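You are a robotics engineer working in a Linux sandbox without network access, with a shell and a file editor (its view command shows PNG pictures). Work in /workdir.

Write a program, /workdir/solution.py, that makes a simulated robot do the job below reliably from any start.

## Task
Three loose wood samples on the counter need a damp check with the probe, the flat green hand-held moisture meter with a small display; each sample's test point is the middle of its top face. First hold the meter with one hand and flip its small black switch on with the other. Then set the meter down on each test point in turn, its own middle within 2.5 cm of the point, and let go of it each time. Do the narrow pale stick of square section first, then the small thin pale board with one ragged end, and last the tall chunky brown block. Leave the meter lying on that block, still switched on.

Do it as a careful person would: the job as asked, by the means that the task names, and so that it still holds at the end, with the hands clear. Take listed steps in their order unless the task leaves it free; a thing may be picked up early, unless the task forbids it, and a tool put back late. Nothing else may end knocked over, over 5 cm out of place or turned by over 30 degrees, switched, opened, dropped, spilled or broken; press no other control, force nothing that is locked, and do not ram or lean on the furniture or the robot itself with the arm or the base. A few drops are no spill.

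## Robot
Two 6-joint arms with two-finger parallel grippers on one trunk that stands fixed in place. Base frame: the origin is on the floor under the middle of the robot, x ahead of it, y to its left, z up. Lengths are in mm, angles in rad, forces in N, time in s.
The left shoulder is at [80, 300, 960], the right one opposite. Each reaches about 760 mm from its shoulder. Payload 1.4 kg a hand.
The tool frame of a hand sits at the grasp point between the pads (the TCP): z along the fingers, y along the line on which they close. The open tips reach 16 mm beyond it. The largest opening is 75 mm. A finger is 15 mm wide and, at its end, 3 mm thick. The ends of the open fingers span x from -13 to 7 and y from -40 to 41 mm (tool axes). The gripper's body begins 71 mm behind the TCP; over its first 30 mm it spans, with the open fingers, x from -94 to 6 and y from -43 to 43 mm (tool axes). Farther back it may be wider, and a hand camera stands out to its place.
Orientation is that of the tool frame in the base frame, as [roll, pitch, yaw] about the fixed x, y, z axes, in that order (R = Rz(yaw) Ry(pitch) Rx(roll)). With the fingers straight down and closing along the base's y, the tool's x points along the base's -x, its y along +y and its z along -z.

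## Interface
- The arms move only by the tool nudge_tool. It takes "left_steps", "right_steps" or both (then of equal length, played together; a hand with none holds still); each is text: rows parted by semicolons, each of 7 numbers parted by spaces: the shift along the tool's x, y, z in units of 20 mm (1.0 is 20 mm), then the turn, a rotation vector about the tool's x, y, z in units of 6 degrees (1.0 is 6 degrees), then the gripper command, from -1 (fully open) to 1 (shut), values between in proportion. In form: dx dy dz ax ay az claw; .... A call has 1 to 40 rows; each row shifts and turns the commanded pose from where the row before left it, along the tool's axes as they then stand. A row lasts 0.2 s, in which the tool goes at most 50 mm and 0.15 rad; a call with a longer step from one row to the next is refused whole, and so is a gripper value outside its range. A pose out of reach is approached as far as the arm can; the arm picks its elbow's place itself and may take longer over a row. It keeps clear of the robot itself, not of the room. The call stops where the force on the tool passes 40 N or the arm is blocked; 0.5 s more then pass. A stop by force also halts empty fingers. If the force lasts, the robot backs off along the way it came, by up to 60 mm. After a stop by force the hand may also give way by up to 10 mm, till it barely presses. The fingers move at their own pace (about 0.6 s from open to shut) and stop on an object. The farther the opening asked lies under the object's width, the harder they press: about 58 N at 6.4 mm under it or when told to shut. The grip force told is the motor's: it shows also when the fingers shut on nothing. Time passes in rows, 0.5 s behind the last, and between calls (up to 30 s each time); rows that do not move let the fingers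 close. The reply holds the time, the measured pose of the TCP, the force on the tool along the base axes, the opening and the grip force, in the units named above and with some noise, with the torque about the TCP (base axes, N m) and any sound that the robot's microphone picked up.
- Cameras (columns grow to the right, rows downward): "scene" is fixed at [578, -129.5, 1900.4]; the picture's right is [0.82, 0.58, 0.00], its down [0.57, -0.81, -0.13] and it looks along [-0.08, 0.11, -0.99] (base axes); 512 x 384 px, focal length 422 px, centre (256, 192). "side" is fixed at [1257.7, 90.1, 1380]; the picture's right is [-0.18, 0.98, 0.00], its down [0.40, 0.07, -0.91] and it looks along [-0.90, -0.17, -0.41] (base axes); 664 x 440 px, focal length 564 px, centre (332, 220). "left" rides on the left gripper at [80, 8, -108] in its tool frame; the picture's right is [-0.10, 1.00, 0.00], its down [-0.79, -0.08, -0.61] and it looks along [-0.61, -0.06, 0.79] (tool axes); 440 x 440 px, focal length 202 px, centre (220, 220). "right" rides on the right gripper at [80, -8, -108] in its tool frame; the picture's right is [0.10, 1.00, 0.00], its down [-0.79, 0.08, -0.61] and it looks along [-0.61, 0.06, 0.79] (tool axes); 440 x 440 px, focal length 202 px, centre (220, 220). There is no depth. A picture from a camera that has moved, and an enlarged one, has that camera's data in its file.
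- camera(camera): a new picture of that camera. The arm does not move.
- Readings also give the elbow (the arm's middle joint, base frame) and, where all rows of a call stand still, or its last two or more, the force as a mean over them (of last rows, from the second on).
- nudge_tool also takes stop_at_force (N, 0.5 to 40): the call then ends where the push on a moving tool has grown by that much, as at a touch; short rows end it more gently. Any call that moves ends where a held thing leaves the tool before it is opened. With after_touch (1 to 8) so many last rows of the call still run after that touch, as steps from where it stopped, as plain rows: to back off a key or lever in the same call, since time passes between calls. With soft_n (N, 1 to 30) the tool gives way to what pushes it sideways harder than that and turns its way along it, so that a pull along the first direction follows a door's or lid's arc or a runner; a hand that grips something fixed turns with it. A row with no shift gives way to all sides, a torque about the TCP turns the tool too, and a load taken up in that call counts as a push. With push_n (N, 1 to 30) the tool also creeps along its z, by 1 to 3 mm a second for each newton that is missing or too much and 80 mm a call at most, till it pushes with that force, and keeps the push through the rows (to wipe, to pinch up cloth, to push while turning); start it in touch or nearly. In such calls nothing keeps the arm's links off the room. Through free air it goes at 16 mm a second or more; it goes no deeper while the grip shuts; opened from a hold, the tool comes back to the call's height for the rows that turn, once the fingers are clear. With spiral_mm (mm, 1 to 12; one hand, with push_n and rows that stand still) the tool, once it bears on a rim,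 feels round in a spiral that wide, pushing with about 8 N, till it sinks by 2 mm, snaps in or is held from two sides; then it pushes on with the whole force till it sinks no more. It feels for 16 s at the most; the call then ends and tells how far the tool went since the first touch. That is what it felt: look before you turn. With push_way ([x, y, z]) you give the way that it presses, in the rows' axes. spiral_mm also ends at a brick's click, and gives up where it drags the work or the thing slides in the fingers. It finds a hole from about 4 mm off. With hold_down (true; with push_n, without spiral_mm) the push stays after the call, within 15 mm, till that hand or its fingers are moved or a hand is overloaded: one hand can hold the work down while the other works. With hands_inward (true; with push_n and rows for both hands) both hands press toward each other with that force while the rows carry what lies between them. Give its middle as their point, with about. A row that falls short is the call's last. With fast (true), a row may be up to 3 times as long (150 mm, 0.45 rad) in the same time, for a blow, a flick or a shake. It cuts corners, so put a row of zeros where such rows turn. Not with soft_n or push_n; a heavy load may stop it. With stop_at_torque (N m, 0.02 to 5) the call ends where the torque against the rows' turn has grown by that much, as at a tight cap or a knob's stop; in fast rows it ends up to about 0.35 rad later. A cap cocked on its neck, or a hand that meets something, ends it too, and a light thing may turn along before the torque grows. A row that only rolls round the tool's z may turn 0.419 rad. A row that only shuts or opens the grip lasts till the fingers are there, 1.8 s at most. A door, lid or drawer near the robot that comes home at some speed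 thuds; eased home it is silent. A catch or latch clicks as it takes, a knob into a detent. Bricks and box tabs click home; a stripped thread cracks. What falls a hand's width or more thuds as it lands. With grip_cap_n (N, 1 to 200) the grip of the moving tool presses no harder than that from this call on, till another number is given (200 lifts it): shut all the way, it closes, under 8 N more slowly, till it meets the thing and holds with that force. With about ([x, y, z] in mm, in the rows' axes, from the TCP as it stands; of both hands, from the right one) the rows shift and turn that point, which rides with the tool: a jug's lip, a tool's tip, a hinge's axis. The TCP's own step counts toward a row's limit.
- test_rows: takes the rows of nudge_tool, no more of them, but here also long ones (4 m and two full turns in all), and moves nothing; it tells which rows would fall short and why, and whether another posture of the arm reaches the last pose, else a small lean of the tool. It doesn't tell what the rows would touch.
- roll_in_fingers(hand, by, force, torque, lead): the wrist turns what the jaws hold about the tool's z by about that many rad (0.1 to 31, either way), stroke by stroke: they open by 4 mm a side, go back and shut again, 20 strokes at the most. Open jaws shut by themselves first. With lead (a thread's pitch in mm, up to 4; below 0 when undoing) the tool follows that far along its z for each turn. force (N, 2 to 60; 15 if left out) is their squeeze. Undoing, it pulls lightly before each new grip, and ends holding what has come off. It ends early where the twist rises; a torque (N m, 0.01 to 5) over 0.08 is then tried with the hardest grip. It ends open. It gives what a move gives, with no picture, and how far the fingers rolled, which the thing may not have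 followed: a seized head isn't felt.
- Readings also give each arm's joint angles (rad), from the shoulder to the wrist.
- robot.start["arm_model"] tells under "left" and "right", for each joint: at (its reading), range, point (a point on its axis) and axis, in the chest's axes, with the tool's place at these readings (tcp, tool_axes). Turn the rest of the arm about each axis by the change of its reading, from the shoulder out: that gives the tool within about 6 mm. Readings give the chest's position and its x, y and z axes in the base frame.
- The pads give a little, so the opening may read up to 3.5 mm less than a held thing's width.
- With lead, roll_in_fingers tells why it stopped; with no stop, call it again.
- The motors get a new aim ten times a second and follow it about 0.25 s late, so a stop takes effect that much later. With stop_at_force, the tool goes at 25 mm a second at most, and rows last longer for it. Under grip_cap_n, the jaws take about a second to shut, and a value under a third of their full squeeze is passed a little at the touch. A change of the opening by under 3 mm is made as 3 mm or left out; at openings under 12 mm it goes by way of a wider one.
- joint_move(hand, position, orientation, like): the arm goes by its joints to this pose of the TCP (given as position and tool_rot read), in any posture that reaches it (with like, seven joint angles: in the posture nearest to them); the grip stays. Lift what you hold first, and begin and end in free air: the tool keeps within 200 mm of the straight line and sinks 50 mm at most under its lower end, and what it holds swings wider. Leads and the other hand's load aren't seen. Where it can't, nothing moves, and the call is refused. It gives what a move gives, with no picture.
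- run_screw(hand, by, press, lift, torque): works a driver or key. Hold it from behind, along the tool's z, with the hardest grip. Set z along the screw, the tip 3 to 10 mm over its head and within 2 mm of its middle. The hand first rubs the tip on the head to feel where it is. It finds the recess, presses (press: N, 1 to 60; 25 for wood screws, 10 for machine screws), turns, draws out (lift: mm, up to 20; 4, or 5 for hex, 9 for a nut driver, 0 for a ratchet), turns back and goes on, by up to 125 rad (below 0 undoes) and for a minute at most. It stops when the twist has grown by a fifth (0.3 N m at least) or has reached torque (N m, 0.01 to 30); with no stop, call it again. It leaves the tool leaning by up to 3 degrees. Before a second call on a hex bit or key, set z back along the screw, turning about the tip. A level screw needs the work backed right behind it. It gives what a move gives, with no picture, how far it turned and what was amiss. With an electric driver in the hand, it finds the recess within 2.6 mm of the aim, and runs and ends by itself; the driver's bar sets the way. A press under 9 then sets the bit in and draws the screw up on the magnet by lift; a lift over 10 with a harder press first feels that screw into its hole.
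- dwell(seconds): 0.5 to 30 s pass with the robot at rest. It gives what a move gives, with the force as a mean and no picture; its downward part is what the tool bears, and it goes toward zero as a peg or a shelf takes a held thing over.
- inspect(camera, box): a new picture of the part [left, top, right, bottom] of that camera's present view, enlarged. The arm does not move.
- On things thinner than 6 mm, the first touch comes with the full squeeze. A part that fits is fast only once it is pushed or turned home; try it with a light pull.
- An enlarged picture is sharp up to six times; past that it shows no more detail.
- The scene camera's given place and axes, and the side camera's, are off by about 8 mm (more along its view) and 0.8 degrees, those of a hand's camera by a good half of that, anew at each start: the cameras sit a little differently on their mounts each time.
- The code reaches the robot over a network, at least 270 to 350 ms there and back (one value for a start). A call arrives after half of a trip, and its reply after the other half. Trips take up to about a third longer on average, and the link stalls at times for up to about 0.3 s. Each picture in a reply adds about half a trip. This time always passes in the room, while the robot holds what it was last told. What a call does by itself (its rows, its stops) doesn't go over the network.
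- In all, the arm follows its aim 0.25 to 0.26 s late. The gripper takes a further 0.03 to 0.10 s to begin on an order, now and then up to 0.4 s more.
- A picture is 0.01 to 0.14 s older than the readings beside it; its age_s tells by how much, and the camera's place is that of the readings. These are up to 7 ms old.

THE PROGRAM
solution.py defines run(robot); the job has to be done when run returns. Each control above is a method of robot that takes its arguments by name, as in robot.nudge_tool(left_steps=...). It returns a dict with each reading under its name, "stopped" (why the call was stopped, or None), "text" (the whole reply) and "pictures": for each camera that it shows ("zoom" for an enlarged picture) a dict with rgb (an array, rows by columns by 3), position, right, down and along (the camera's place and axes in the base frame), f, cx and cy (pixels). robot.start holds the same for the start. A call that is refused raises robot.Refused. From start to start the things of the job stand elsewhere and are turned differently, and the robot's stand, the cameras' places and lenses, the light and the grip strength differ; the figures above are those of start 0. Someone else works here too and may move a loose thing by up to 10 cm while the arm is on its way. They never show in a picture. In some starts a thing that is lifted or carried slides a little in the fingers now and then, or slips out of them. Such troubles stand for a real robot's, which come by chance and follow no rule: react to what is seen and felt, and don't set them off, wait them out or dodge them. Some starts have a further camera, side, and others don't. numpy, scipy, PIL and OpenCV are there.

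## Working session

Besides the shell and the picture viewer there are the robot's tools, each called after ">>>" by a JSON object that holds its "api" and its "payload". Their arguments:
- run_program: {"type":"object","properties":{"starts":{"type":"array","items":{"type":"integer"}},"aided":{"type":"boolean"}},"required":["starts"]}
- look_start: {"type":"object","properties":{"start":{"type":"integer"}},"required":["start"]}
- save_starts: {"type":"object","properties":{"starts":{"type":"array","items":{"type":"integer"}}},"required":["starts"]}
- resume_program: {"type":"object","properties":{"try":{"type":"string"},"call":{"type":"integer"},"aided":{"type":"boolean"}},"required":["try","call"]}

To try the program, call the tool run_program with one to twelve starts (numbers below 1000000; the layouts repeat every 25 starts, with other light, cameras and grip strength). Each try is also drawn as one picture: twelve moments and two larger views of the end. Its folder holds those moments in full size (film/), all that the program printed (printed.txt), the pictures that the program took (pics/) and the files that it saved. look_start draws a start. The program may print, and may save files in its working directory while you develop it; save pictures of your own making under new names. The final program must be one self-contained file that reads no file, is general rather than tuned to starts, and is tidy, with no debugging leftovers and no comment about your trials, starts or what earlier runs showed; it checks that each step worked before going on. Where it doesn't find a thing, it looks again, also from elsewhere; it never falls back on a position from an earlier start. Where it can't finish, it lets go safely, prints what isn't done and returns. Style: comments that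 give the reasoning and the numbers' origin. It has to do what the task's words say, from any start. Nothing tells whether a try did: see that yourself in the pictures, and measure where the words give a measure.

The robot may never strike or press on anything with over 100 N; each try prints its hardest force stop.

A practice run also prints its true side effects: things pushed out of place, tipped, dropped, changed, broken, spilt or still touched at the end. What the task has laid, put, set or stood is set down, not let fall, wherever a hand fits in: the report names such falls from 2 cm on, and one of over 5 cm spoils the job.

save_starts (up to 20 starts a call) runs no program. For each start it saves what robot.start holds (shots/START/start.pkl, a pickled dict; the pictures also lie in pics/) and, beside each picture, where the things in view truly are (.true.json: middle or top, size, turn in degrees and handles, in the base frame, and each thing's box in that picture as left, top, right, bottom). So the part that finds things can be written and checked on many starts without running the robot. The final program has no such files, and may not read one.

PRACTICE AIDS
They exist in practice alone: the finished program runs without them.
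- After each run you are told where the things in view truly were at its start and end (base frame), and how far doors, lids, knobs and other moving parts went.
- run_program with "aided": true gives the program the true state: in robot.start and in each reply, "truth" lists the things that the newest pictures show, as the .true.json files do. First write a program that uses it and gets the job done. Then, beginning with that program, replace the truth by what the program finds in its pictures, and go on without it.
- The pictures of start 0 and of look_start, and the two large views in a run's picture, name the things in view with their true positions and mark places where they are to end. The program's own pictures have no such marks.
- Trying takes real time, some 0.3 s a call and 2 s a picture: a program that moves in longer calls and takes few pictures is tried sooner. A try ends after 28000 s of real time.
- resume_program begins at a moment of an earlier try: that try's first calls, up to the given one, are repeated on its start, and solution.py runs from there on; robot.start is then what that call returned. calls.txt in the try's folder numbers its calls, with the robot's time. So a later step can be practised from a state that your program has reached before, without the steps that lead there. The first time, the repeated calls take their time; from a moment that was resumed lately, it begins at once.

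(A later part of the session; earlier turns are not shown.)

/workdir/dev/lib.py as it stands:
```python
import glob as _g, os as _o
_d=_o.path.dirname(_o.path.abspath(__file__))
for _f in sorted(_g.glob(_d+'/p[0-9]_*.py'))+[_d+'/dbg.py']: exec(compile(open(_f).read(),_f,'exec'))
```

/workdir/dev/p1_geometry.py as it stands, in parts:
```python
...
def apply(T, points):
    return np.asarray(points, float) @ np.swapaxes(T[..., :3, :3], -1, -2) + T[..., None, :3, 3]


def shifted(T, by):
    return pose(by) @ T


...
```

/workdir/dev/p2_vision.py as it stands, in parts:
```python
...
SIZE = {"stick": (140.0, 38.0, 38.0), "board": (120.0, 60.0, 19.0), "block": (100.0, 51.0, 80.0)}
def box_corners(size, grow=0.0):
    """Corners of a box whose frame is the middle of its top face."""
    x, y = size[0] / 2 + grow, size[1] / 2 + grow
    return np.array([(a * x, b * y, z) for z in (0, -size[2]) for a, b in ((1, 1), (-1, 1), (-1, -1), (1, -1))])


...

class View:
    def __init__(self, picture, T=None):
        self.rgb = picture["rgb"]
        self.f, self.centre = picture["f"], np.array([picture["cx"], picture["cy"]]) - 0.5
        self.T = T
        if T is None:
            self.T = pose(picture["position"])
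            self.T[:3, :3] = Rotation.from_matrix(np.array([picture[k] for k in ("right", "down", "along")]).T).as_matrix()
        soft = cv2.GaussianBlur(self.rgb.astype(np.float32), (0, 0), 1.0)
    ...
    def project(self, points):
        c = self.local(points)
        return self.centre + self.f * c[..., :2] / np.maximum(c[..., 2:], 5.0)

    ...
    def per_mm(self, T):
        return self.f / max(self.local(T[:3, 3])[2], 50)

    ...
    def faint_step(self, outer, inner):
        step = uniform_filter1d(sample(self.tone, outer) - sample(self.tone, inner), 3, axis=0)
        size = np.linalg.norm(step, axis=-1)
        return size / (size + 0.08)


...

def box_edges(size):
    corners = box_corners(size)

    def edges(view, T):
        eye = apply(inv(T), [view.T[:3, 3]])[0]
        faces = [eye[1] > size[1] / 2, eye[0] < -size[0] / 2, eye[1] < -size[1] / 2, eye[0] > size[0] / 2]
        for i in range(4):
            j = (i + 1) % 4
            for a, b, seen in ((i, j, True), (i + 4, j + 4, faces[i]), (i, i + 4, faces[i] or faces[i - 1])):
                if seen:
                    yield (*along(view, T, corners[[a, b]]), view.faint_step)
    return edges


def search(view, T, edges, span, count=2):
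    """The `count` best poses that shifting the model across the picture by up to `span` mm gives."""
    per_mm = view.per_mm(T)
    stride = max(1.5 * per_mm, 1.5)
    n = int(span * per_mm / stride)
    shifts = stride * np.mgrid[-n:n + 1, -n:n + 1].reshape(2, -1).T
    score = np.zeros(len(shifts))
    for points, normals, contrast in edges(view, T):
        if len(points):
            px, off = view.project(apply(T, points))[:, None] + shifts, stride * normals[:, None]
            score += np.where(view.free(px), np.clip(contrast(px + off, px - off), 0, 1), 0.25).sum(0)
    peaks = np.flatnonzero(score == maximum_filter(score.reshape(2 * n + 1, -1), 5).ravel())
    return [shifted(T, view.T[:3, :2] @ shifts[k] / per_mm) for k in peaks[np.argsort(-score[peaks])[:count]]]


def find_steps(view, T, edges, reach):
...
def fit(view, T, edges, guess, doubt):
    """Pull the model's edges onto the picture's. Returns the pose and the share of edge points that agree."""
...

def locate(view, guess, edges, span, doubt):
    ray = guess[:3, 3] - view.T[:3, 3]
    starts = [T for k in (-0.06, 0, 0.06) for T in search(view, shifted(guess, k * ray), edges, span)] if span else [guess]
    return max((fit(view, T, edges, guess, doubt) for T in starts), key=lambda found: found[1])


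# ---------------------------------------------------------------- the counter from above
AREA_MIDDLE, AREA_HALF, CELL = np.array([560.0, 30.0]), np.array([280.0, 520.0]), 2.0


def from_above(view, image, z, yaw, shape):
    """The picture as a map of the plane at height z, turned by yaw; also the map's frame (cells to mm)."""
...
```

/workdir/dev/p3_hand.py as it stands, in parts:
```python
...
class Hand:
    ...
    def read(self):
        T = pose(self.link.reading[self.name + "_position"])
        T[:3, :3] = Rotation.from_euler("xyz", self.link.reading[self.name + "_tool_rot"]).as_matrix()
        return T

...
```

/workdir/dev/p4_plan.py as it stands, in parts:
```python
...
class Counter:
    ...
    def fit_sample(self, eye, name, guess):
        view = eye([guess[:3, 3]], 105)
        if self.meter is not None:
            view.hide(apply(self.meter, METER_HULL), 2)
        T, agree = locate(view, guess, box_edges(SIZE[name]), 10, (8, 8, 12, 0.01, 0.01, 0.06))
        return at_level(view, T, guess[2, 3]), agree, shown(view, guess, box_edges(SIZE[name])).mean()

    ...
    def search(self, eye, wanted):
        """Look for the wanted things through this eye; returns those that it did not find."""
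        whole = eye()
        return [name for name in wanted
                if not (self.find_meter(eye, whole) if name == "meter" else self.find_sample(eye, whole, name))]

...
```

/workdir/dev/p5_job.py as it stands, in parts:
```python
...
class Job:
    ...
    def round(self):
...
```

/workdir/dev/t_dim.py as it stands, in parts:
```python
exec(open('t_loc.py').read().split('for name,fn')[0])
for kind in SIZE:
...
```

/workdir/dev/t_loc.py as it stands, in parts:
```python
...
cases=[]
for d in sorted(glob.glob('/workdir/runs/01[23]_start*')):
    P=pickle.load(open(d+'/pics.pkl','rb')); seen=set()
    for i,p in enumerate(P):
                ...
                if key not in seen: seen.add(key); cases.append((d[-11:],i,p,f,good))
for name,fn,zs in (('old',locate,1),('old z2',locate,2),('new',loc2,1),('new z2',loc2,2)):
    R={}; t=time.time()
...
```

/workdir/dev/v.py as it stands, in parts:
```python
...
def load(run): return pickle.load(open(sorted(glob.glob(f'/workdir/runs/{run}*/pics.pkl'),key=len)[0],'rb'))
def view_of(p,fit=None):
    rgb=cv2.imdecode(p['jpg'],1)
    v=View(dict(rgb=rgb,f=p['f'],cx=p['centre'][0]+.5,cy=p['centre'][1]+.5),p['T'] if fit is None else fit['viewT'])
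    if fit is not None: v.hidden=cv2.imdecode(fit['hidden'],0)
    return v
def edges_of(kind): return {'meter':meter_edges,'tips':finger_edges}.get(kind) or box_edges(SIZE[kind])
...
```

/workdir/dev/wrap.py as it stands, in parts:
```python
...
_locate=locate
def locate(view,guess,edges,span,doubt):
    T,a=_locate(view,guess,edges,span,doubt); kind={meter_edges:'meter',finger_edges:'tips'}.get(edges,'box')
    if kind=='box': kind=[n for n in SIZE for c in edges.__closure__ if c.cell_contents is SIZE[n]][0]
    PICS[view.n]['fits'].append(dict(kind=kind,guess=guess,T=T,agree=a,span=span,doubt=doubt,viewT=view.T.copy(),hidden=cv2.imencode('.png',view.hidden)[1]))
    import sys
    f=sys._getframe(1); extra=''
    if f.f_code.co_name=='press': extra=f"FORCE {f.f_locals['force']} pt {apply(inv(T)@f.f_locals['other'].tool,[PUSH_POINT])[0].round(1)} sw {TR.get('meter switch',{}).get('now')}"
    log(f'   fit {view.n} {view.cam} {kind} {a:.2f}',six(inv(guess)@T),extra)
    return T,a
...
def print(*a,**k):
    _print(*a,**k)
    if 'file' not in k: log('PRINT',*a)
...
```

```bash
cd /workdir/dev; python3 - <<'EOF'
s=open('p2_vision.py').read()
s=s.replace('''def box_edges(size):
    corners = box_corners(size)
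''','''def box_edges(size):
    size = np.array(size) - 1
    corners = box_corners(size)
''')
a=s.index("def locate(view"); b=s.index("# ---------------------------------------------------------------- the counter from above")
s=s[:a]+'''def locate(view, guess, edges, span, doubt):
    if not span:
        return fit(view, guess, edges, guess, doubt)
    ray, best = guess[:3, 3] - view.T[:3, 3], (guess, 0.0)
    for scales, span, count in (((-0.06, 0, 0.06), span, 2), ((-0.07, -0.03, 0.03, 0.07), min(span, 12), 1)):
        starts = [T for k in scales for T in search(view, shifted(best[0], k * ray), edges, span, count)]
        best = max([best] + [fit(view, T, edges, guess, doubt) for T in starts], key=lambda found: found[1])
    return best


'''+s[b:]
s=s.replace("def search(view, T, edges, span, count=2):","def search(view, T, edges, span, count):").replace("size / (size + 0.08)","size / (size + FAINT)").replace("class View:","FAINT = 0.08\n\n\nclass View:")
open('p2_vision.py','w').write(s)
s=open('p4_plan.py').read()
s=s.replace("10, (8, 8, 12, 0.01, 0.01, 0.06))","10, (10, 10, 25, 0.025, 0.025, 0.06))")
open('p4_plan.py','w').write(s)
w=open('wrap.py').read()
w=w.replace("if c.cell_contents is SIZE[n]][0]","if np.shape(c.cell_contents)==(3,) and np.allclose(c.cell_contents+1,SIZE[n])][0]")
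open('wrap.py','w').write(w)
EOF
cat > t_faint.py <<'EOF'
exec(open('t_loc.py').read().split('for name,fn')[0])
import lib
rng=np.random.default_rng(0)
cs=[(view_of(p,f),f,p['cam']=='scene') for d,i,p,f,good in cases if good or f['agree']>.5]
offs=[(rng.uniform(0,6.28),rng.uniform(35,60)) for c in cs]
for lib.FAINT in (0.08,0.12,0.18):
    R={}
    for (v,f,sc),(a,r) in zip(cs,offs):
        db=(10,10,25,.025,.025,.06) if sc else f['doubt']
        R.setdefault((sc,'good'),[]).append(locate(v,f['guess'],edges_of(f['kind']),f['span'],db)[1])
        r+=0 if sc else 40
        R.setdefault((sc,'bad'),[]).append(locate(v,shifted(f['guess'],(r*np.cos(a),r*np.sin(a),0)),edges_of(f['kind']),f['span'],db)[1])
    print(lib.FAINT)
    for k,v in R.items(): print('   ',k,len(v),np.sort(v)[:5] if k[1]=='good' else np.sort(v)[::-1][:9],np.mean(v).round(2))
EOF
python3 t_faint.py
```

```text
0.08
    (True, 'good') 43 [0.61 0.72 0.72 0.74 0.8 ] 0.85
    (True, 'bad') 43 [0.68 0.66 0.65 0.58 0.54 0.54 0.53 0.5  0.46] 0.38
    (False, 'good') 14 [0.76 0.77 0.77 0.78 0.79] 0.85
    (False, 'bad') 14 [0.79 0.68 0.66 0.64 0.64 0.48 0.47 0.47 0.41] 0.49
0.12
    (True, 'good') 43 [0.59 0.69 0.69 0.7  0.71] 0.83
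    (True, 'bad') 43 [0.67 0.62 0.61 0.55 0.51 0.51 0.49 0.45 0.43] 0.34
    (False, 'good') 14 [0.73 0.74 0.75 0.76 0.76] 0.83
    (False, 'bad') 14 [0.71 0.62 0.61 0.61 0.49 0.47 0.44 0.39 0.38] 0.42
0.18
    (True, 'good') 43 [0.59 0.62 0.67 0.67 0.68] 0.81
    (True, 'bad') 43 [0.66 0.59 0.58 0.54 0.49 0.45 0.42 0.4  0.39] 0.31
    (False, 'good') 14 [0.67 0.71 0.72 0.74 0.75] 0.8
    (False, 'bad') 14 [0.61 0.59 0.55 0.55 0.45 0.38 0.36 0.35 0.29] 0.37
```

```bash
cd /workdir/dev; cat > t_faint.py <<'EOF'
exec(open('t_loc.py').read().split('for name,fn')[0])
import lib
from scipy.linalg import eigh
def mk(w):
  def agreement(view, T, edges):
    within = max(1.5, 0.7 * view.per_mm(T))
    steps = find_steps(view, T, edges, 5 * within)
    if not steps: return 0.0
    points, normals, seen, strength = steps
    miss = ((seen - view.project(apply(T, points))) * normals).sum(1)
    hit=strength * (np.abs(miss) < within)
    worst=eigh(normals.T@(normals*hit[:,None]),normals.T@normals+3*np.eye(2),eigvals_only=True)[0]
    return (1-w)*hit.sum() / (len(miss) + 10)+w*worst
  return agreement
rng=np.random.default_rng(0)
cs=[(view_of(p,f),f,p['cam']=='scene') for d,i,p,f,good in cases if good or f['agree']>.5]
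cs=cs+cs[::2]+[c for c in cs if not c[2]]
offs=[(rng.uniform(0,6.28),rng.uniform(35,60)) for c in cs]
for lib.FAINT,w in ((0.14,0),(0.14,.6),(0.14,1)):
    R={}; lib.agreement=mk(w)
    for k,((v,f,sc),(a,r)) in enumerate(zip(cs,offs)):
        db=(10,10,25,.025,.025,.06) if sc else f['doubt']
        if k<57: R.setdefault((sc,'good'),[]).append(locate(v,f['guess'],edges_of(f['kind']),f['span'],db)[1])
        r+=0 if sc else 40
        T,ag=locate(v,shifted(f['guess'],(r*np.cos(a),r*np.sin(a),0)),edges_of(f['kind']),f['span'],db)
        if np.linalg.norm(v.project(T[:3,3])-v.project(f['T'][:3,3]))>8*v.per_mm(T): R.setdefault((sc,'bad'),[]).append(ag)
    print(lib.FAINT,w)
    for k,v in R.items(): print('   ',k,len(v),np.sort(v)[:5] if k[1]=='good' else np.sort(v)[::-1][:9],np.mean(v).round(2))
EOF
python3 t_faint.py
```

```text
0.14 0
    (True, 'good') 43 [0.59 0.63 0.67 0.69 0.69] 0.82
    (True, 'bad') 65 [0.67 0.61 0.61 0.6  0.59 0.58 0.57 0.54 0.53] 0.34
    (False, 'good') 14 [0.71 0.73 0.74 0.74 0.76] 0.82
    (False, 'bad') 35 [0.68 0.66 0.65 0.65 0.63 0.61 0.59 0.58 0.58] 0.41
0.14 0.6
    (True, 'good') 43 [0.54 0.63 0.66 0.67 0.68] 0.78
    (True, 'bad') 65 [0.48 0.45 0.41 0.34 0.33 0.32 0.31 0.29 0.29] 0.22
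    (False, 'good') 14 [0.52 0.57 0.68 0.69 0.7 ] 0.76
    (False, 'bad') 35 [0.6  0.49 0.44 0.4  0.38 0.36 0.36 0.34 0.34] 0.27
0.14 1
    (True, 'good') 43 [0.52 0.57 0.63 0.65 0.65] 0.75
    (True, 'bad') 65 [0.42 0.34 0.3  0.27 0.27 0.26 0.24 0.23 0.23] 0.15
    (False, 'good') 14 [0.37 0.49 0.65 0.65 0.67] 0.73
    (False, 'bad') 35 [0.57 0.49 0.37 0.34 0.31 0.3  0.28 0.27 0.23] 0.19
```

```bash
cd /workdir/dev; cat > t_m.py <<'EOF'
exec(open('t_faint.py').read().split('rng=')[0])
R=[]
for d in sorted(glob.glob('/workdir/runs/01[23]_start*')):
    P=pickle.load(open(d+'/pics.pkl','rb'))
    for i,p in enumerate(P):
        fs=[f for f in p['fits'] if f['kind'] in('meter','tips')]
        if fs:
            f=max(fs,key=lambda f:f['agree']); v=view_of(p,f)
            if f['agree']>.3: R.append((f['agree'],mk(.65)(v,f['T'],edges_of(f['kind'])),f['kind']=='tips',p['cam']=='scene',f['span']))
R=np.array(R)
for n,m in (('tips',R[:,2]>0),('scene',R[:,3]>0),('hold',(R[:,2:].sum(1)==0)),('sight',(R[:,2:4].sum(1)==0)&(R[:,4]>0))):
    print(n,m.sum(),np.sort(R[m,0])[:6],np.sort(R[m,1])[:8],R[m,:2].mean(0))
EOF
python3 t_m.py
```

```text
tips 22 [0.78 0.81 0.82 0.82 0.83 0.84] [0.74 0.74 0.76 0.76 0.78 0.78 0.78 0.79] [0.85 0.8 ]
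scene 27 [0.78 0.78 0.78 0.79 0.83 0.84] [0.73 0.73 0.74 0.75 0.76 0.78 0.79 0.81] [0.88 0.87]
hold 105 [0.54 0.55 0.56 0.56 0.58 0.59] [0.5  0.5  0.52 0.52 0.52 0.52 0.52 0.54] [0.73 0.69]
sight 175 [0.46 0.47 0.5  0.51 0.54 0.56] [0.2  0.27 0.29 0.3  0.33 0.37 0.38 0.41] [0.79 0.71]
```

```bash
cd /workdir/dev; ls; wc -l p*.py; cat build.sh; cat p1_geometry.py
```

```text
base.py
build.sh
col.py
core.py
cs.py
dbg.py
e1.py
e2.py
e3.py
e_flip.py
e_k.py
fr.py
kin.py
lib.py
m0.png
m18.png
m9.png
mont.py
motion.py
old
p1_geometry.py
p2_vision.py
p3_hand.py
p4_plan.py
p5_job.py
reach.py
rect.py
rep.sh
summ.py
t.png
t1.py
t2.png
t_dim.py
t_faint.py
t_find.py
t_flipgeo.py
t_flipgeo2.py
t_flipgeo3.py
t_fr.py
t_green.py
t_hand.py
t_k.py
t_loc.py
t_m.py
t_plan.py
t_scene.py
t_scene2.py
t_tips.py
t_tips2.py
tile.py
tips.py
v.py
wrap.py
   87 p1_geometry.py
  273 p2_vision.py
  194 p3_hand.py
  293 p4_plan.py
  376 p5_job.py
 1223 total
#!/bin/bash
cd /workdir/dev
if [ "$1" = final ]; then cat p[1-5]_*.py > ../solution.py; else (cat p[1-5]_*.py dbg.py; echo "VERBOSE=${1:-0}"; cat wrap.py) > ../solution.py; fi
python3 -m py_compile ../solution.py
import cv2
import numpy as np
from scipy.ndimage import maximum_filter, uniform_filter1d
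from scipy.optimize import linprog
from scipy.spatial.transform import Rotation

DEG = np.pi / 180
HANDS = ("left", "right")
COUNTER_Z = 900.0


def pose(place=(0, 0, 0), turn=(0, 0, 0)):
    T = np.eye(4)
    T[:3, :3] = Rotation.from_rotvec(np.array(turn, float)).as_matrix()
    T[:3, 3] = place
    return T


def flat(x, y, z, yaw):
    return pose((x, y, z), (0, 0, yaw))


def apply(T, points):
    return np.asarray(points, float) @ np.swapaxes(T[..., :3, :3], -1, -2) + T[..., None, :3, 3]


def shifted(T, by):
    return pose(by) @ T


def rotvec(T):
    return Rotation.from_matrix(T[:3, :3]).as_rotvec()


def yaw_of(T):
    return np.arctan2(T[1, 0], T[0, 0])


inv = np.linalg.inv


def tilted(tilt):
    return pose(turn=(0, np.pi - tilt, 0))


# ---------------------------------------------------------------- kinematics
BASE = {"left": np.array([60.0, 300.0, 960.0]), "right": np.array([60.0, -300.0, 960.0])}
SHOULDER, UPPER, FORE, FORE_BEND, WRIST = 20.0, 264.0, 252.2, 0.2404, 74.1
WRIST_IN_TOOL = np.array([-44.0, 0.0, -166.2])
JOINT_MIN = np.array([-2.5, -1.536, 0.035, -1.536, -1.536, -2.06])
JOINT_MAX = np.array([2.5, 2.059, 3.054, 1.536, 1.536, 2.06])


def joints_for(hand, T):
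    R = T[..., :3, :3]
    w = T[..., :3, 3] + R @ WRIST_IN_TOOL - BASE[hand]
    swing = np.arctan2(w[..., 1], w[..., 0])
    out = np.stack([np.cos(swing), np.sin(swing), 0 * swing], -1)
    side = np.stack([-np.sin(swing), np.cos(swing), 0 * swing], -1)
    z = R[..., 2]
    pitch = np.arctan2((z * out).sum(-1), z[..., 2]) % (2 * np.pi)
    pitch = np.where(pitch > 1.6 * np.pi, pitch - 2 * np.pi, pitch)
    wave = np.arcsin(np.clip((z * side).sum(-1), -1, 1))
    under = np.cos(pitch)[..., None] * out - np.sin(pitch)[..., None] * np.array([0, 0, 1.0])
    roll = np.arctan2(-(R[..., 1] * under).sum(-1), (R[..., 0] * under).sum(-1))
    r = np.hypot(w[..., 0], w[..., 1]) - SHOULDER - WRIST * np.sin(pitch)
    h = w[..., 2] - WRIST * np.cos(pitch)
    span = np.hypot(r, h)
    bend = np.arccos(np.clip((span ** 2 - UPPER ** 2 - FORE ** 2) / (2 * UPPER * FORE), -1, 1))
    lean = np.arctan2(r, h) - np.arctan2(FORE * np.sin(bend), UPPER + FORE * np.cos(bend))
    elbow = bend + FORE_BEND
    return np.stack([swing, lean, elbow, pitch - lean - elbow, wave, roll], -1), span


def tool_at(hand, q):
    swing, lean, elbow, nod, wave, roll = q
    T = (pose(BASE[hand], (0, 0, swing)) @ pose((SHOULDER, 0, 0), (0, lean, 0))
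         @ pose((0, 0, UPPER), (0, elbow, 0))
         @ pose((-FORE * np.sin(FORE_BEND), 0, FORE * np.cos(FORE_BEND)), (0, nod, 0))
         @ pose((0, 0, WRIST), (-wave, 0, 0)) @ pose(turn=(0, 0, roll)))
    return T @ pose(-WRIST_IN_TOOL)


def slack(hand, T):
    q, span = joints_for(hand, T)
    room = np.minimum(q - JOINT_MIN, JOINT_MAX - q).min(-1)
    return np.minimum(UPPER + FORE - span, 100 * room)
```

```bash
cd /workdir/dev; cat p2_vision.py
```

```text
# ---------------------------------------------------------------- shapes
def meter_ring(inset, z):
    rear = [(-61 + (11 - inset) * np.cos(a), 10.3 + (11 - inset) * np.sin(a), z) for a in np.linspace(np.pi, 1.65, 6)]
    front = [(49 + (9 - inset) * np.cos(a), 17 + (9 - inset) * np.sin(a), z) for a in np.linspace(np.pi / 2, 0, 6)]
    half = np.array(rear + [(-6, 26 - inset, z)] + front)
    return np.vstack([half, half[::-1] * (1, -1, 1)])


SHELL = np.vstack([meter_ring(*ring) for ring in ((0, 13.5), (0, 19), (0.7, 21.5), (2.5, 23.3), (5, 24))])
DISPLAY = np.array([(5.5, -19, 24.5), (31.7, -19, 24.5), (31.7, 19, 24.5), (5.5, 19, 24.5)])
FINGER_OUTLINE = np.array([(-32.3, 38, -20), (-19.3, 38, 1), (-10.2, 38, 11.3), (-6, 38, 16), (5.7, 38, 16),
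                           (4.7, 41.5, 15.5), (5.5, 43.5, 0), (6, 46.2, -20)])
SIZE = {"stick": (140.0, 38.0, 38.0), "board": (120.0, 60.0, 19.0), "block": (100.0, 51.0, 80.0)}


def box_corners(size, grow=0.0):
    """Corners of a box whose frame is the middle of its top face."""
    x, y = size[0] / 2 + grow, size[1] / 2 + grow
    return np.array([(a * x, b * y, z) for z in (0, -size[2]) for a, b in ((1, 1), (-1, 1), (-1, -1), (1, -1))])


# ---------------------------------------------------------------- pictures
def sample(image, pixels, outside=None):
    uv = np.asarray(pixels, np.float32)
    border = dict(borderMode=cv2.BORDER_REPLICATE) if outside is None else dict(borderValue=(outside,) * 4)
    values = cv2.remap(image, uv.reshape(-1, uv.shape[-2], 2), None, cv2.INTER_LINEAR, **border)
    return values.reshape(uv.shape[:-1] + image.shape[2:])


FAINT = 0.08


class View:
    def __init__(self, picture, T=None):
        self.rgb = picture["rgb"]
        self.f, self.centre = picture["f"], np.array([picture["cx"], picture["cy"]]) - 0.5
        self.T = T
        if T is None:
            self.T = pose(picture["position"])
            self.T[:3, :3] = Rotation.from_matrix(np.array([picture[k] for k in ("right", "down", "along")]).T).as_matrix()
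        soft = cv2.GaussianBlur(self.rgb.astype(np.float32), (0, 0), 1.0)
        r, g, b = cv2.split(soft)
        self.tone = np.log(soft + 20)
        self.green = (g - np.maximum(r, b)) / (g + 30)
        self.hidden = np.zeros(g.shape, np.uint8)

    def local(self, points):
        return (np.asarray(points, float) - self.T[:3, 3]) @ self.T[:3, :3]

    def project(self, points):
        c = self.local(points)
        return self.centre + self.f * c[..., :2] / np.maximum(c[..., 2:], 5.0)

    def on_plane(self, pixels, z):
        d = (np.asarray(pixels, float) - self.centre) / self.f
        rays = np.concatenate([d, np.ones_like(d[..., :1])], -1) @ self.T[:3, :3].T
        return self.T[:3, 3] + rays * (z - self.T[2, 3]) / rays[..., 2:]

    def per_mm(self, T):
        return self.f / max(self.local(T[:3, 3])[2], 50)

    def hide(self, points, margin=0):
        ring = cv2.convexHull(np.round(self.project(points)).astype(np.int32))
        cv2.fillConvexPoly(self.hidden, ring, 255)
        cv2.polylines(self.hidden, [ring], True, 255, 1 + int(2 * margin * self.per_mm(pose(np.mean(points, 0)))))

    def free(self, pixels):
        return sample(self.hidden, pixels, 255) == 0

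    def green_step(self, outer, inner):
        low, high = (np.clip(sample(self.green, px), -0.03, 0.10) for px in (outer, inner))
        return (high - low) / 0.10

    def bright_step(self, outer, inner):
        return (sample(self.tone, inner) - sample(self.tone, outer)).mean(-1) / 0.7

    def dark_step(self, outer, inner):
        return (sample(self.tone, outer) - sample(self.tone, inner))[..., 0] / 0.7

    def faint_step(self, outer, inner):
        step = uniform_filter1d(sample(self.tone, outer) - sample(self.tone, inner), 3, axis=0)
        size = np.linalg.norm(step, axis=-1)
        return size / (size + FAINT)


def along(view, T, line, closed=False):
    """Points every 5 px along a line of the model, with their normals in the picture."""
    line = np.vstack([line, line[:1]]) if closed else line
    steps = np.diff(view.project(apply(T, line)), axis=0)
    length = np.linalg.norm(steps, axis=1) + 1e-6
    marks = np.r_[0, np.cumsum(np.minimum(length, 2000))]
    s = np.arange(2.5, marks[-1], 5)
    k = np.searchsorted(marks, s, "right") - 1
    share = (s - marks[k]) / np.diff(marks)[k]
    return line[k] + share[:, None] * np.diff(line, axis=0)[k], steps[k, ::-1] * (1, -1) / length[k, None]


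def outline(view, T, vertices):
    order = cv2.convexHull(view.project(apply(T, vertices)).astype(np.float32), returnPoints=False)[:, 0]
    return along(view, T, vertices[order], closed=True)


def meter_edges(view, T):
    yield (*outline(view, T, SHELL), view.green_step)
    eye = apply(inv(T), [view.T[:3, 3]])[0] - DISPLAY.mean(0)
    if eye[2] > 0.12 * np.linalg.norm(eye):
        yield (*outline(view, T, DISPLAY), view.bright_step)


def finger_edges(view, T):
    yield (*along(view, T, FINGER_OUTLINE), view.dark_step)
    yield (*along(view, T, FINGER_OUTLINE[::-1] * (1, -1, 1)), view.dark_step)


def box_edges(size):
    size = np.array(size) - 1
    corners = box_corners(size)

    def edges(view, T):
        eye = apply(inv(T), [view.T[:3, 3]])[0]
        faces = [eye[1] > size[1] / 2, eye[0] < -size[0] / 2, eye[1] < -size[1] / 2, eye[0] > size[0] / 2]
        for i in range(4):
            j = (i + 1) % 4
            for a, b, seen in ((i, j, True), (i + 4, j + 4, faces[i]), (i, i + 4, faces[i] or faces[i - 1])):
                if seen:
                    yield (*along(view, T, corners[[a, b]]), view.faint_step)
    return edges


def search(view, T, edges, span, count):
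    """The `count` best poses that shifting the model across the picture by up to `span` mm gives."""
    per_mm = view.per_mm(T)
    stride = max(1.5 * per_mm, 1.5)
    n = int(span * per_mm / stride)
    shifts = stride * np.mgrid[-n:n + 1, -n:n + 1].reshape(2, -1).T
    score = np.zeros(len(shifts))
    for points, normals, contrast in edges(view, T):
        if len(points):
            px, off = view.project(apply(T, points))[:, None] + shifts, stride * normals[:, None]
            score += np.where(view.free(px), np.clip(contrast(px + off, px - off), 0, 1), 0.25).sum(0)
    peaks = np.flatnonzero(score == maximum_filter(score.reshape(2 * n + 1, -1), 5).ravel())
    return [shifted(T, view.T[:3, :2] @ shifts[k] / per_mm) for k in peaks[np.argsort(-score[peaks])[:count]]]


def find_steps(view, T, edges, reach):
    found = []
    offsets = np.arange(-np.ceil(reach) - 2, np.ceil(reach) + 2.5)
    for points, normals, contrast in edges(view, T):
        px = view.project(apply(T, points))
        keep = view.free(px + 2 * normals) & view.free(px - 2 * normals) if len(px) else []
        if not np.any(keep):
            continue
        points, normals, px = points[keep], normals[keep], px[keep]
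        across = px[:, None] + offsets[:, None] * normals[:, None]
        step = contrast(across + 1.25 * normals[:, None], across - 1.25 * normals[:, None])
        k = 2 + (step * np.exp(-0.5 * (offsets / reach) ** 2))[:, 2:-2].argmax(1)
        near = np.maximum(np.take_along_axis(step, k[:, None] + np.arange(-2, 3), 1), 1e-3)
        offset = offsets[k] + near ** 4 @ np.arange(-2, 3) / (near ** 4).sum(1)
        found.append((points, normals, px + offset[:, None] * normals, np.clip(near[:, 2] / 0.5, 0, 1)))
    return [np.concatenate(part) for part in zip(*found)]


def fit(view, T, edges, guess, doubt):
    """Pull the model's edges onto the picture's. Returns the pose and the share of edge points that agree."""
    per_mm = view.per_mm(T)
    prior = 1 / np.square(doubt)
    for reach in (6, 4, 3, 2, 1.5, 1):
        reach = max(reach * per_mm, 2.5)
        steps = find_steps(view, T, edges, reach)
        if not steps:
            return T, 0.0
        points, normals, seen, strength = steps
        scale = max(reach / 3, 1.0)
        for _ in range(3):
            c = view.local(apply(T, points))
            miss = ((seen - view.project(apply(T, points))) * normals).sum(1)
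            pull = view.f / c[:, 2:] * np.c_[normals, -(normals * c[:, :2]).sum(1) / c[:, 2]]
            pull = pull @ view.T[:3, :3].T @ T[:3, :3]
            J = np.c_[pull, np.cross(points, pull)]
            weight = strength / (1 + (miss / scale) ** 2) ** 2 / (8 * scale ** 2)
            off = inv(guess) @ T
            d = np.linalg.solve(J.T @ (J * weight[:, None]) + np.diag(prior),
                                J.T @ (weight * miss) - prior * np.r_[off[:3, 3], rotvec(off)])
            T = T @ pose(d[:3], d[3:])
    return T, agreement(view, T, edges)


def agreement(view, T, edges):
    """Share of the visible edge points whose strongest step nearby is the model's; chance gives about 0.2."""
    within = max(1.5, 0.7 * view.per_mm(T))
    steps = find_steps(view, T, edges, 5 * within)
    if not steps:
        return 0.0
    points, normals, seen, strength = steps
    miss = ((seen - view.project(apply(T, points))) * normals).sum(1)
    return (strength * (np.abs(miss) < within)).sum() / (len(miss) + 10)


def shown(view, T, edges):
    """For each edge of the model, the share that is neither hidden nor outside the picture."""
    return np.array([view.free(view.project(apply(T, points))).mean() for points, _, _ in edges(view, T) if len(points)] or [0])


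def ink(view, T):
    """Share of the display that thin dark strokes cover."""
    x, y = np.mgrid[7.5:30:0.5, -17:17.1:0.5]
    patch = sample(view.tone, view.project(apply(T, np.dstack([x, y, 0 * x + DISPLAY[0, 2]])))).mean(-1)
    strokes = cv2.morphologyEx(patch, cv2.MORPH_BLACKHAT, np.ones((13, 13)))
    return (strokes[6:-6, 6:-6] > 0.2).mean()


def locate(view, guess, edges, span, doubt):
    if not span:
        return fit(view, guess, edges, guess, doubt)
    ray, best = guess[:3, 3] - view.T[:3, 3], (guess, 0.0)
    for scales, span, count in (((-0.06, 0, 0.06), span, 2), ((-0.07, -0.03, 0.03, 0.07), min(span, 12), 1)):
        starts = [T for k in scales for T in search(view, shifted(best[0], k * ray), edges, span, count)]
        best = max([best] + [fit(view, T, edges, guess, doubt) for T in starts], key=lambda found: found[1])
    return best


# ---------------------------------------------------------------- the counter from above
AREA_MIDDLE, AREA_HALF, CELL = np.array([560.0, 30.0]), np.array([280.0, 520.0]), 2.0


def from_above(view, image, z, yaw, shape):
    """The picture as a map of the plane at height z, turned by yaw; also the map's frame (cells to mm)."""
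    frame = flat(*AREA_MIDDLE, z, yaw) @ pose((-CELL * (shape[0] - 1) / 2, -CELL * (shape[1] - 1) / 2, 0))
    lens = np.array([[view.f, 0, view.centre[0]], [0, view.f, view.centre[1]], [0, 0, 1]])
    warp = lens @ (inv(view.T) @ frame)[:3, [0, 1, 3]] @ np.diag([CELL, CELL, 1])
    return cv2.warpPerspective(image, warp, shape, flags=cv2.INTER_LINEAR | cv2.WARP_INVERSE_MAP), frame


def against_counter(view):
    """How much lighter, redder and yellower than the bare counter nearby each pixel is."""
    tone = from_above(view, view.tone, COUNTER_Z, 0, (140, 400))[0].reshape(-1, 3)
    counter = np.median(tone[tone[:, 0] - tone[:, 2] > 0.15], 0)
    mix = np.float32([(1 / 3, 1, 0), (1 / 3, -1, 1), (1 / 3, 0, -1)])
    off = (view.tone - counter) @ mix
    for limit in (0.25, 0.1):
        bare = np.all(np.abs(off) < (limit, 0.035, 0.08), -1).astype(np.float32)[..., None]
        spread = 70 * view.per_mm(pose((*AREA_MIDDLE, COUNTER_Z)))
        mean = cv2.GaussianBlur(np.dstack([off * bare, bare]), (0, 0), spread)
        off = off - mean[..., :3] / (mean[..., 3:] + 0.02)
    return off


def box_candidates(view, name, count=3):
    light, red, yellow = cv2.split(against_counter(view))
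    if name == "block":
        like = np.clip((red - 0.015) / 0.04, 0, 1) * (red < 0.22) * np.clip((light + 0.4) / 0.2, 0, 1)
    else:
        like = np.clip((light - 0.01) / 0.06, 0, 1) * (np.abs(red) < 0.07) * (np.abs(yellow) < 0.11)
    layers = np.dstack([light, 3 * red, yellow, like]).astype(np.float32)
    long, wide = (int(round(s / CELL)) for s in SIZE[name][:2])
    found = []
    for yaw in np.arange(0, np.pi, 5 * DEG):
        image, frame = from_above(view, layers, COUNTER_Z + SIZE[name][2], yaw, (560, 560))
        score = cv2.blur(image[..., 3], (long - 2, wide - 2)) ** 3
        for axis, window, half in ((0, (long * 4 // 5, 1), wide // 2), (1, (1, wide * 4 // 5), long // 2)):
            line = cv2.blur(image[..., :3], window)
            step = cv2.transform((np.roll(line, 1, axis) - np.roll(line, -1, axis)) ** 2, np.ones((1, 3))) ** 0.5
            step = cv2.dilate(step / (step + 0.04), np.ones((3, 3)))
            score *= np.roll(step, half, axis) * np.roll(step, -half, axis)
        rows, columns = np.nonzero((score == cv2.dilate(score, np.ones((15, 15)))) & (score > 0.005))
        found += [(score[r, c], frame @ pose((CELL * c, CELL * r, 0))) for r, c in zip(rows, columns)]
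    best = []
    for score, T in sorted(found, key=lambda f: -f[0]):
        if np.all(np.abs(T[:2, 3] - AREA_MIDDLE) < AREA_HALF) and all(np.linalg.norm((T - B)[:2, 3]) > 25 for _, B in best):
            best.append((score, T))
    return best[:count]
```

```bash
cd /workdir/dev; cat p3_hand.py
```

```text
# ---------------------------------------------------------------- the hands
class Trouble(Exception):
    """A step did not work out; the job looks at the counter afresh and goes on."""


def finger_points(width, side):
    levels = ((16, -6, 3.5), (0, -20, 5.5), (-20, -33, 8), (-45, -62, 14), (-71, -94, 22))
    return np.array([(x, side * (width / 2 + y), z) for z, back, thick in levels for x in (6, back) for y in (0, thick)])


def block_points(xs, ys, zs):
    return np.array([(x, y, z) for x in xs for y in ys for z in zs], float)


def body_points(side):
    return np.vstack([block_points((6, -44, -94), (-45, 0, 45), (-71, -101)), block_points((0, -90), (-45, 45), (-170, -240)),
                      block_points((73, 99), (8 * side - 12, 8 * side + 12), (-103, -129)), [(45, 8 * side, -115)]])


class Link:
    def __init__(self, robot):
        self.robot, self.reading, self.clicks = robot, dict(robot.start), 0
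        self.lenses = dict(robot.start["pictures"])

    def call(self, control, **arguments):
        reply = getattr(self.robot, control)(**arguments)
        self.reading.update(reply)
        self.clicks += "click" in reply.get("heard", "")
        return reply

    def look(self, camera, T=None, points=None, margin=0):
        if points is None:
            return View(self.call("camera", camera=camera)["pictures"][camera], T)
        whole = View(self.lenses[camera], T)
        size = np.array(whole.rgb.shape[1::-1])
        px = whole.project(points)
        pad = margin * whole.per_mm(pose(np.mean(points, 0)))
        low, high = np.clip(px.min(0) - pad, 0, size), np.clip(px.max(0) + pad, 0, size)
        half = size / 2 * np.clip(((high - low) / size).max(), 1 / 6, 1)
        middle = np.clip((low + high) / 2, half, size - half)
        box = [int(v) for v in (*middle - half, *middle + half)]
        return View(self.call("inspect", camera=camera, box=box)["pictures"]["zoom"], whole.T)


STIFFNESS = np.array([80, 80, 80, 10, 10, 10])
LAG = np.array([0.003, 0.012, 0.007, 0.006, 0.0045, 0.004])


def between(start, goal, n):
    change = inv(start) @ goal
    return [start @ pose(change[:3, 3] * s, rotvec(change) * s) for s in np.arange(1, n + 1) / n]


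def rows_needed(start, goal, step):
    change = inv(start) @ goal
    return int(max(np.linalg.norm(change[:3, 3]), 250 * np.linalg.norm(rotvec(change))) / step) + 1


def drive(aims):
    """Play lists of aims, one list a hand and all of one length, in rows and calls as short as the robot asks for."""
    rows = {hand: [] for hand in aims}
    for goals in zip(*aims.values()):
        starts = [(rows[hand] or [hand.aim])[-1] for hand in aims]
        n = max(rows_needed(a, b, 35) for a, b in zip(starts, goals))
        for hand, a, b in zip(aims, starts, goals):
            rows[hand] += between(a, b, n)
    first = next(iter(aims))
    for k in range(0, len(rows[first]), 40):
        reply = first.link.call("nudge_tool", **{hand.name + "_steps": hand.rows(rows[hand][k:k + 40]) for hand in aims})
        for hand in aims:
            short = any(key.startswith(hand.name + " hand out of reach") for key in reply)
            hand.aim = hand.read() if short or reply["stopped"] else rows[hand][k:k + 40][-1]
        if reply["stopped"]:
            raise Trouble("the arm was stopped: " + reply["stopped"])


class Hand:
    def __init__(self, link, name):
        self.link, self.name, self.side = link, name, 1 if name == "left" else -1
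        self.aim, self.went, self.claw = self.read(), np.zeros(6), -1.0
        self.skew, self.shift = np.eye(4), np.zeros(3)
        self.mount = inv(self.aim) @ View(link.lenses[name]).T
        self.held, self.placed = None, False

    def read(self):
        T = pose(self.link.reading[self.name + "_position"])
        T[:3, :3] = Rotation.from_euler("xyz", self.link.reading[self.name + "_tool_rot"]).as_matrix()
        return T

    @property
    def width(self):
        return self.link.reading[self.name + "_gripper_width"]

    @property
    def tool(self):
        return shifted(self.read() @ self.skew, self.shift)

    def as_read(self, T):
        return shifted(T, -self.shift) @ inv(self.skew)

    def joints(self, T):
        return joints_for(self.name, self.as_read(np.asarray(T)))[0]

    def slack(self, T):
        return slack(self.name, self.as_read(np.asarray(T)))

    def points(self, width=None):
        width = self.width if width is None else width
        return np.vstack([finger_points(width, 1), finger_points(width, -1), body_points(self.side)])

    def rows(self, aims):
        steps = [inv(a) @ b for a, b in zip([self.aim] + aims, aims)]
        return ";".join(" ".join("%.4f" % v for v in (*T[:3, 3] / 20, *rotvec(T) / (6 * DEG), self.claw)) for T in steps)

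    def command(self, aims):
        drive({self: aims})

    def follow(self, joint_path):
        now = self.joints(self.tool)
        sag = joints_for(self.name, self.aim)[0] - now - self.went * LAG
        went, aims = self.went, []
        for q, step in zip(joint_path, np.diff(np.vstack([now, joint_path]), axis=0)):
            went = went + np.minimum(np.abs(step) / 0.004, 1) * (np.sign(step) - went)
            aims.append(tool_at(self.name, q + sag + went * LAG))
        lag = joints_for(self.name, self.aim)[0] - now
        self.command(aims)
        moved = self.joints(self.tool) - now
        taken_up = (joints_for(self.name, self.aim)[0] - self.joints(self.tool) - lag) / LAG
        self.went = np.where(np.abs(moved) > 0.004, went if len(aims) > 2 else np.sign(moved), np.clip(self.went + taken_up, -0.8, 0.8))

    def arc(self, start, goal, step):
        a, b = self.joints(start), self.joints(goal)
        n = max(rows_needed(start, goal, step), int(np.abs(b - a).max() / (0.005 * step)) + 1)
        return [shifted(tool_at(self.name, a + (b - a) * s) @ self.skew, self.shift) for s in np.arange(1, n + 1) / n]

    def move(self, goal, step=12):
        if self.slack(goal) < 0.5:
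            raise Trouble("the %s hand cannot reach that far" % self.name)
        self.follow(self.joints(between(self.tool, goal, rows_needed(self.tool, goal, step))))

    def settle(self, goal, within=1.5, step=12, tries=5):
        for _ in range(tries):
            left = inv(self.tool) @ goal
            if np.linalg.norm(left[:3, 3]) < within and np.linalg.norm(rotvec(left)) < 1 * DEG:
                break
            self.move(goal, step)

    def wound(self, force, point):
        """How far the joints' aims must run ahead for the hand to press with `force` at `point`."""
        q, local = self.joints(self.tool), apply(inv(self.tool), [point])
        moved = [apply(tool_at(self.name, q + step) - tool_at(self.name, q), local)[0] for step in 0.001 * np.eye(6)]
        return np.array(moved) @ force / STIFFNESS

    def jaws(self, width):
        self.claw = 1 - 2 * width / 75
        self.command([self.aim] * 2)

    def cover(self, view):
        for part in (finger_points(self.width, 1), finger_points(self.width, -1)):
            view.hide(apply(self.tool, part))

    def cover_from_afar(self, view):
        elbow = self.link.reading[self.name + "_elbow"] + self.shift
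        view.hide(apply(self.tool, self.points()), 12)
        view.hide([apply(self.tool, [WRIST_IN_TOOL])[0], elbow], 65)
        view.hide([BASE[self.name], elbow], 65)
        if self.held is not None:
            view.hide(apply(self.tool @ self.held, METER_HULL), 12)

    def look(self, points=None, margin=0):
        view = self.link.look(self.name, self.tool @ self.mount, points, margin)
        view.T = self.tool @ self.mount
        self.cover(view)
        return view

    def calibrate(self):
        view = self.look(apply(self.tool, [(0, -40, 16), (0, 40, 16)]), 20)
        view.T, view.hidden[:] = self.mount, 0
        fingers, agree = locate(view, np.eye(4), finger_edges, 14, (6, 6, 6, 0.008, 0.008, 0.008))
        if agree > 0.6:
            self.mount = inv(fingers) @ self.mount
        return agree > 0.6

    def take_bearing(self, known, seen):
        """A thing that lies at `known` showed at `seen`: put the difference down to the hand."""
        skew = self.skew @ inv(self.tool) @ known @ inv(seen) @ self.tool
        in_hand = inv(self.tool) @ seen
        if np.linalg.norm(rotvec(inv(self.skew) @ skew)) < (4.5 if self.placed else 9) * DEG:
            self.skew = pose(turn=rotvec(skew))
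        self.shift = self.shift + (known - self.tool @ in_hand)[:3, 3]
        self.placed = True
        return self.tool @ in_hand
```

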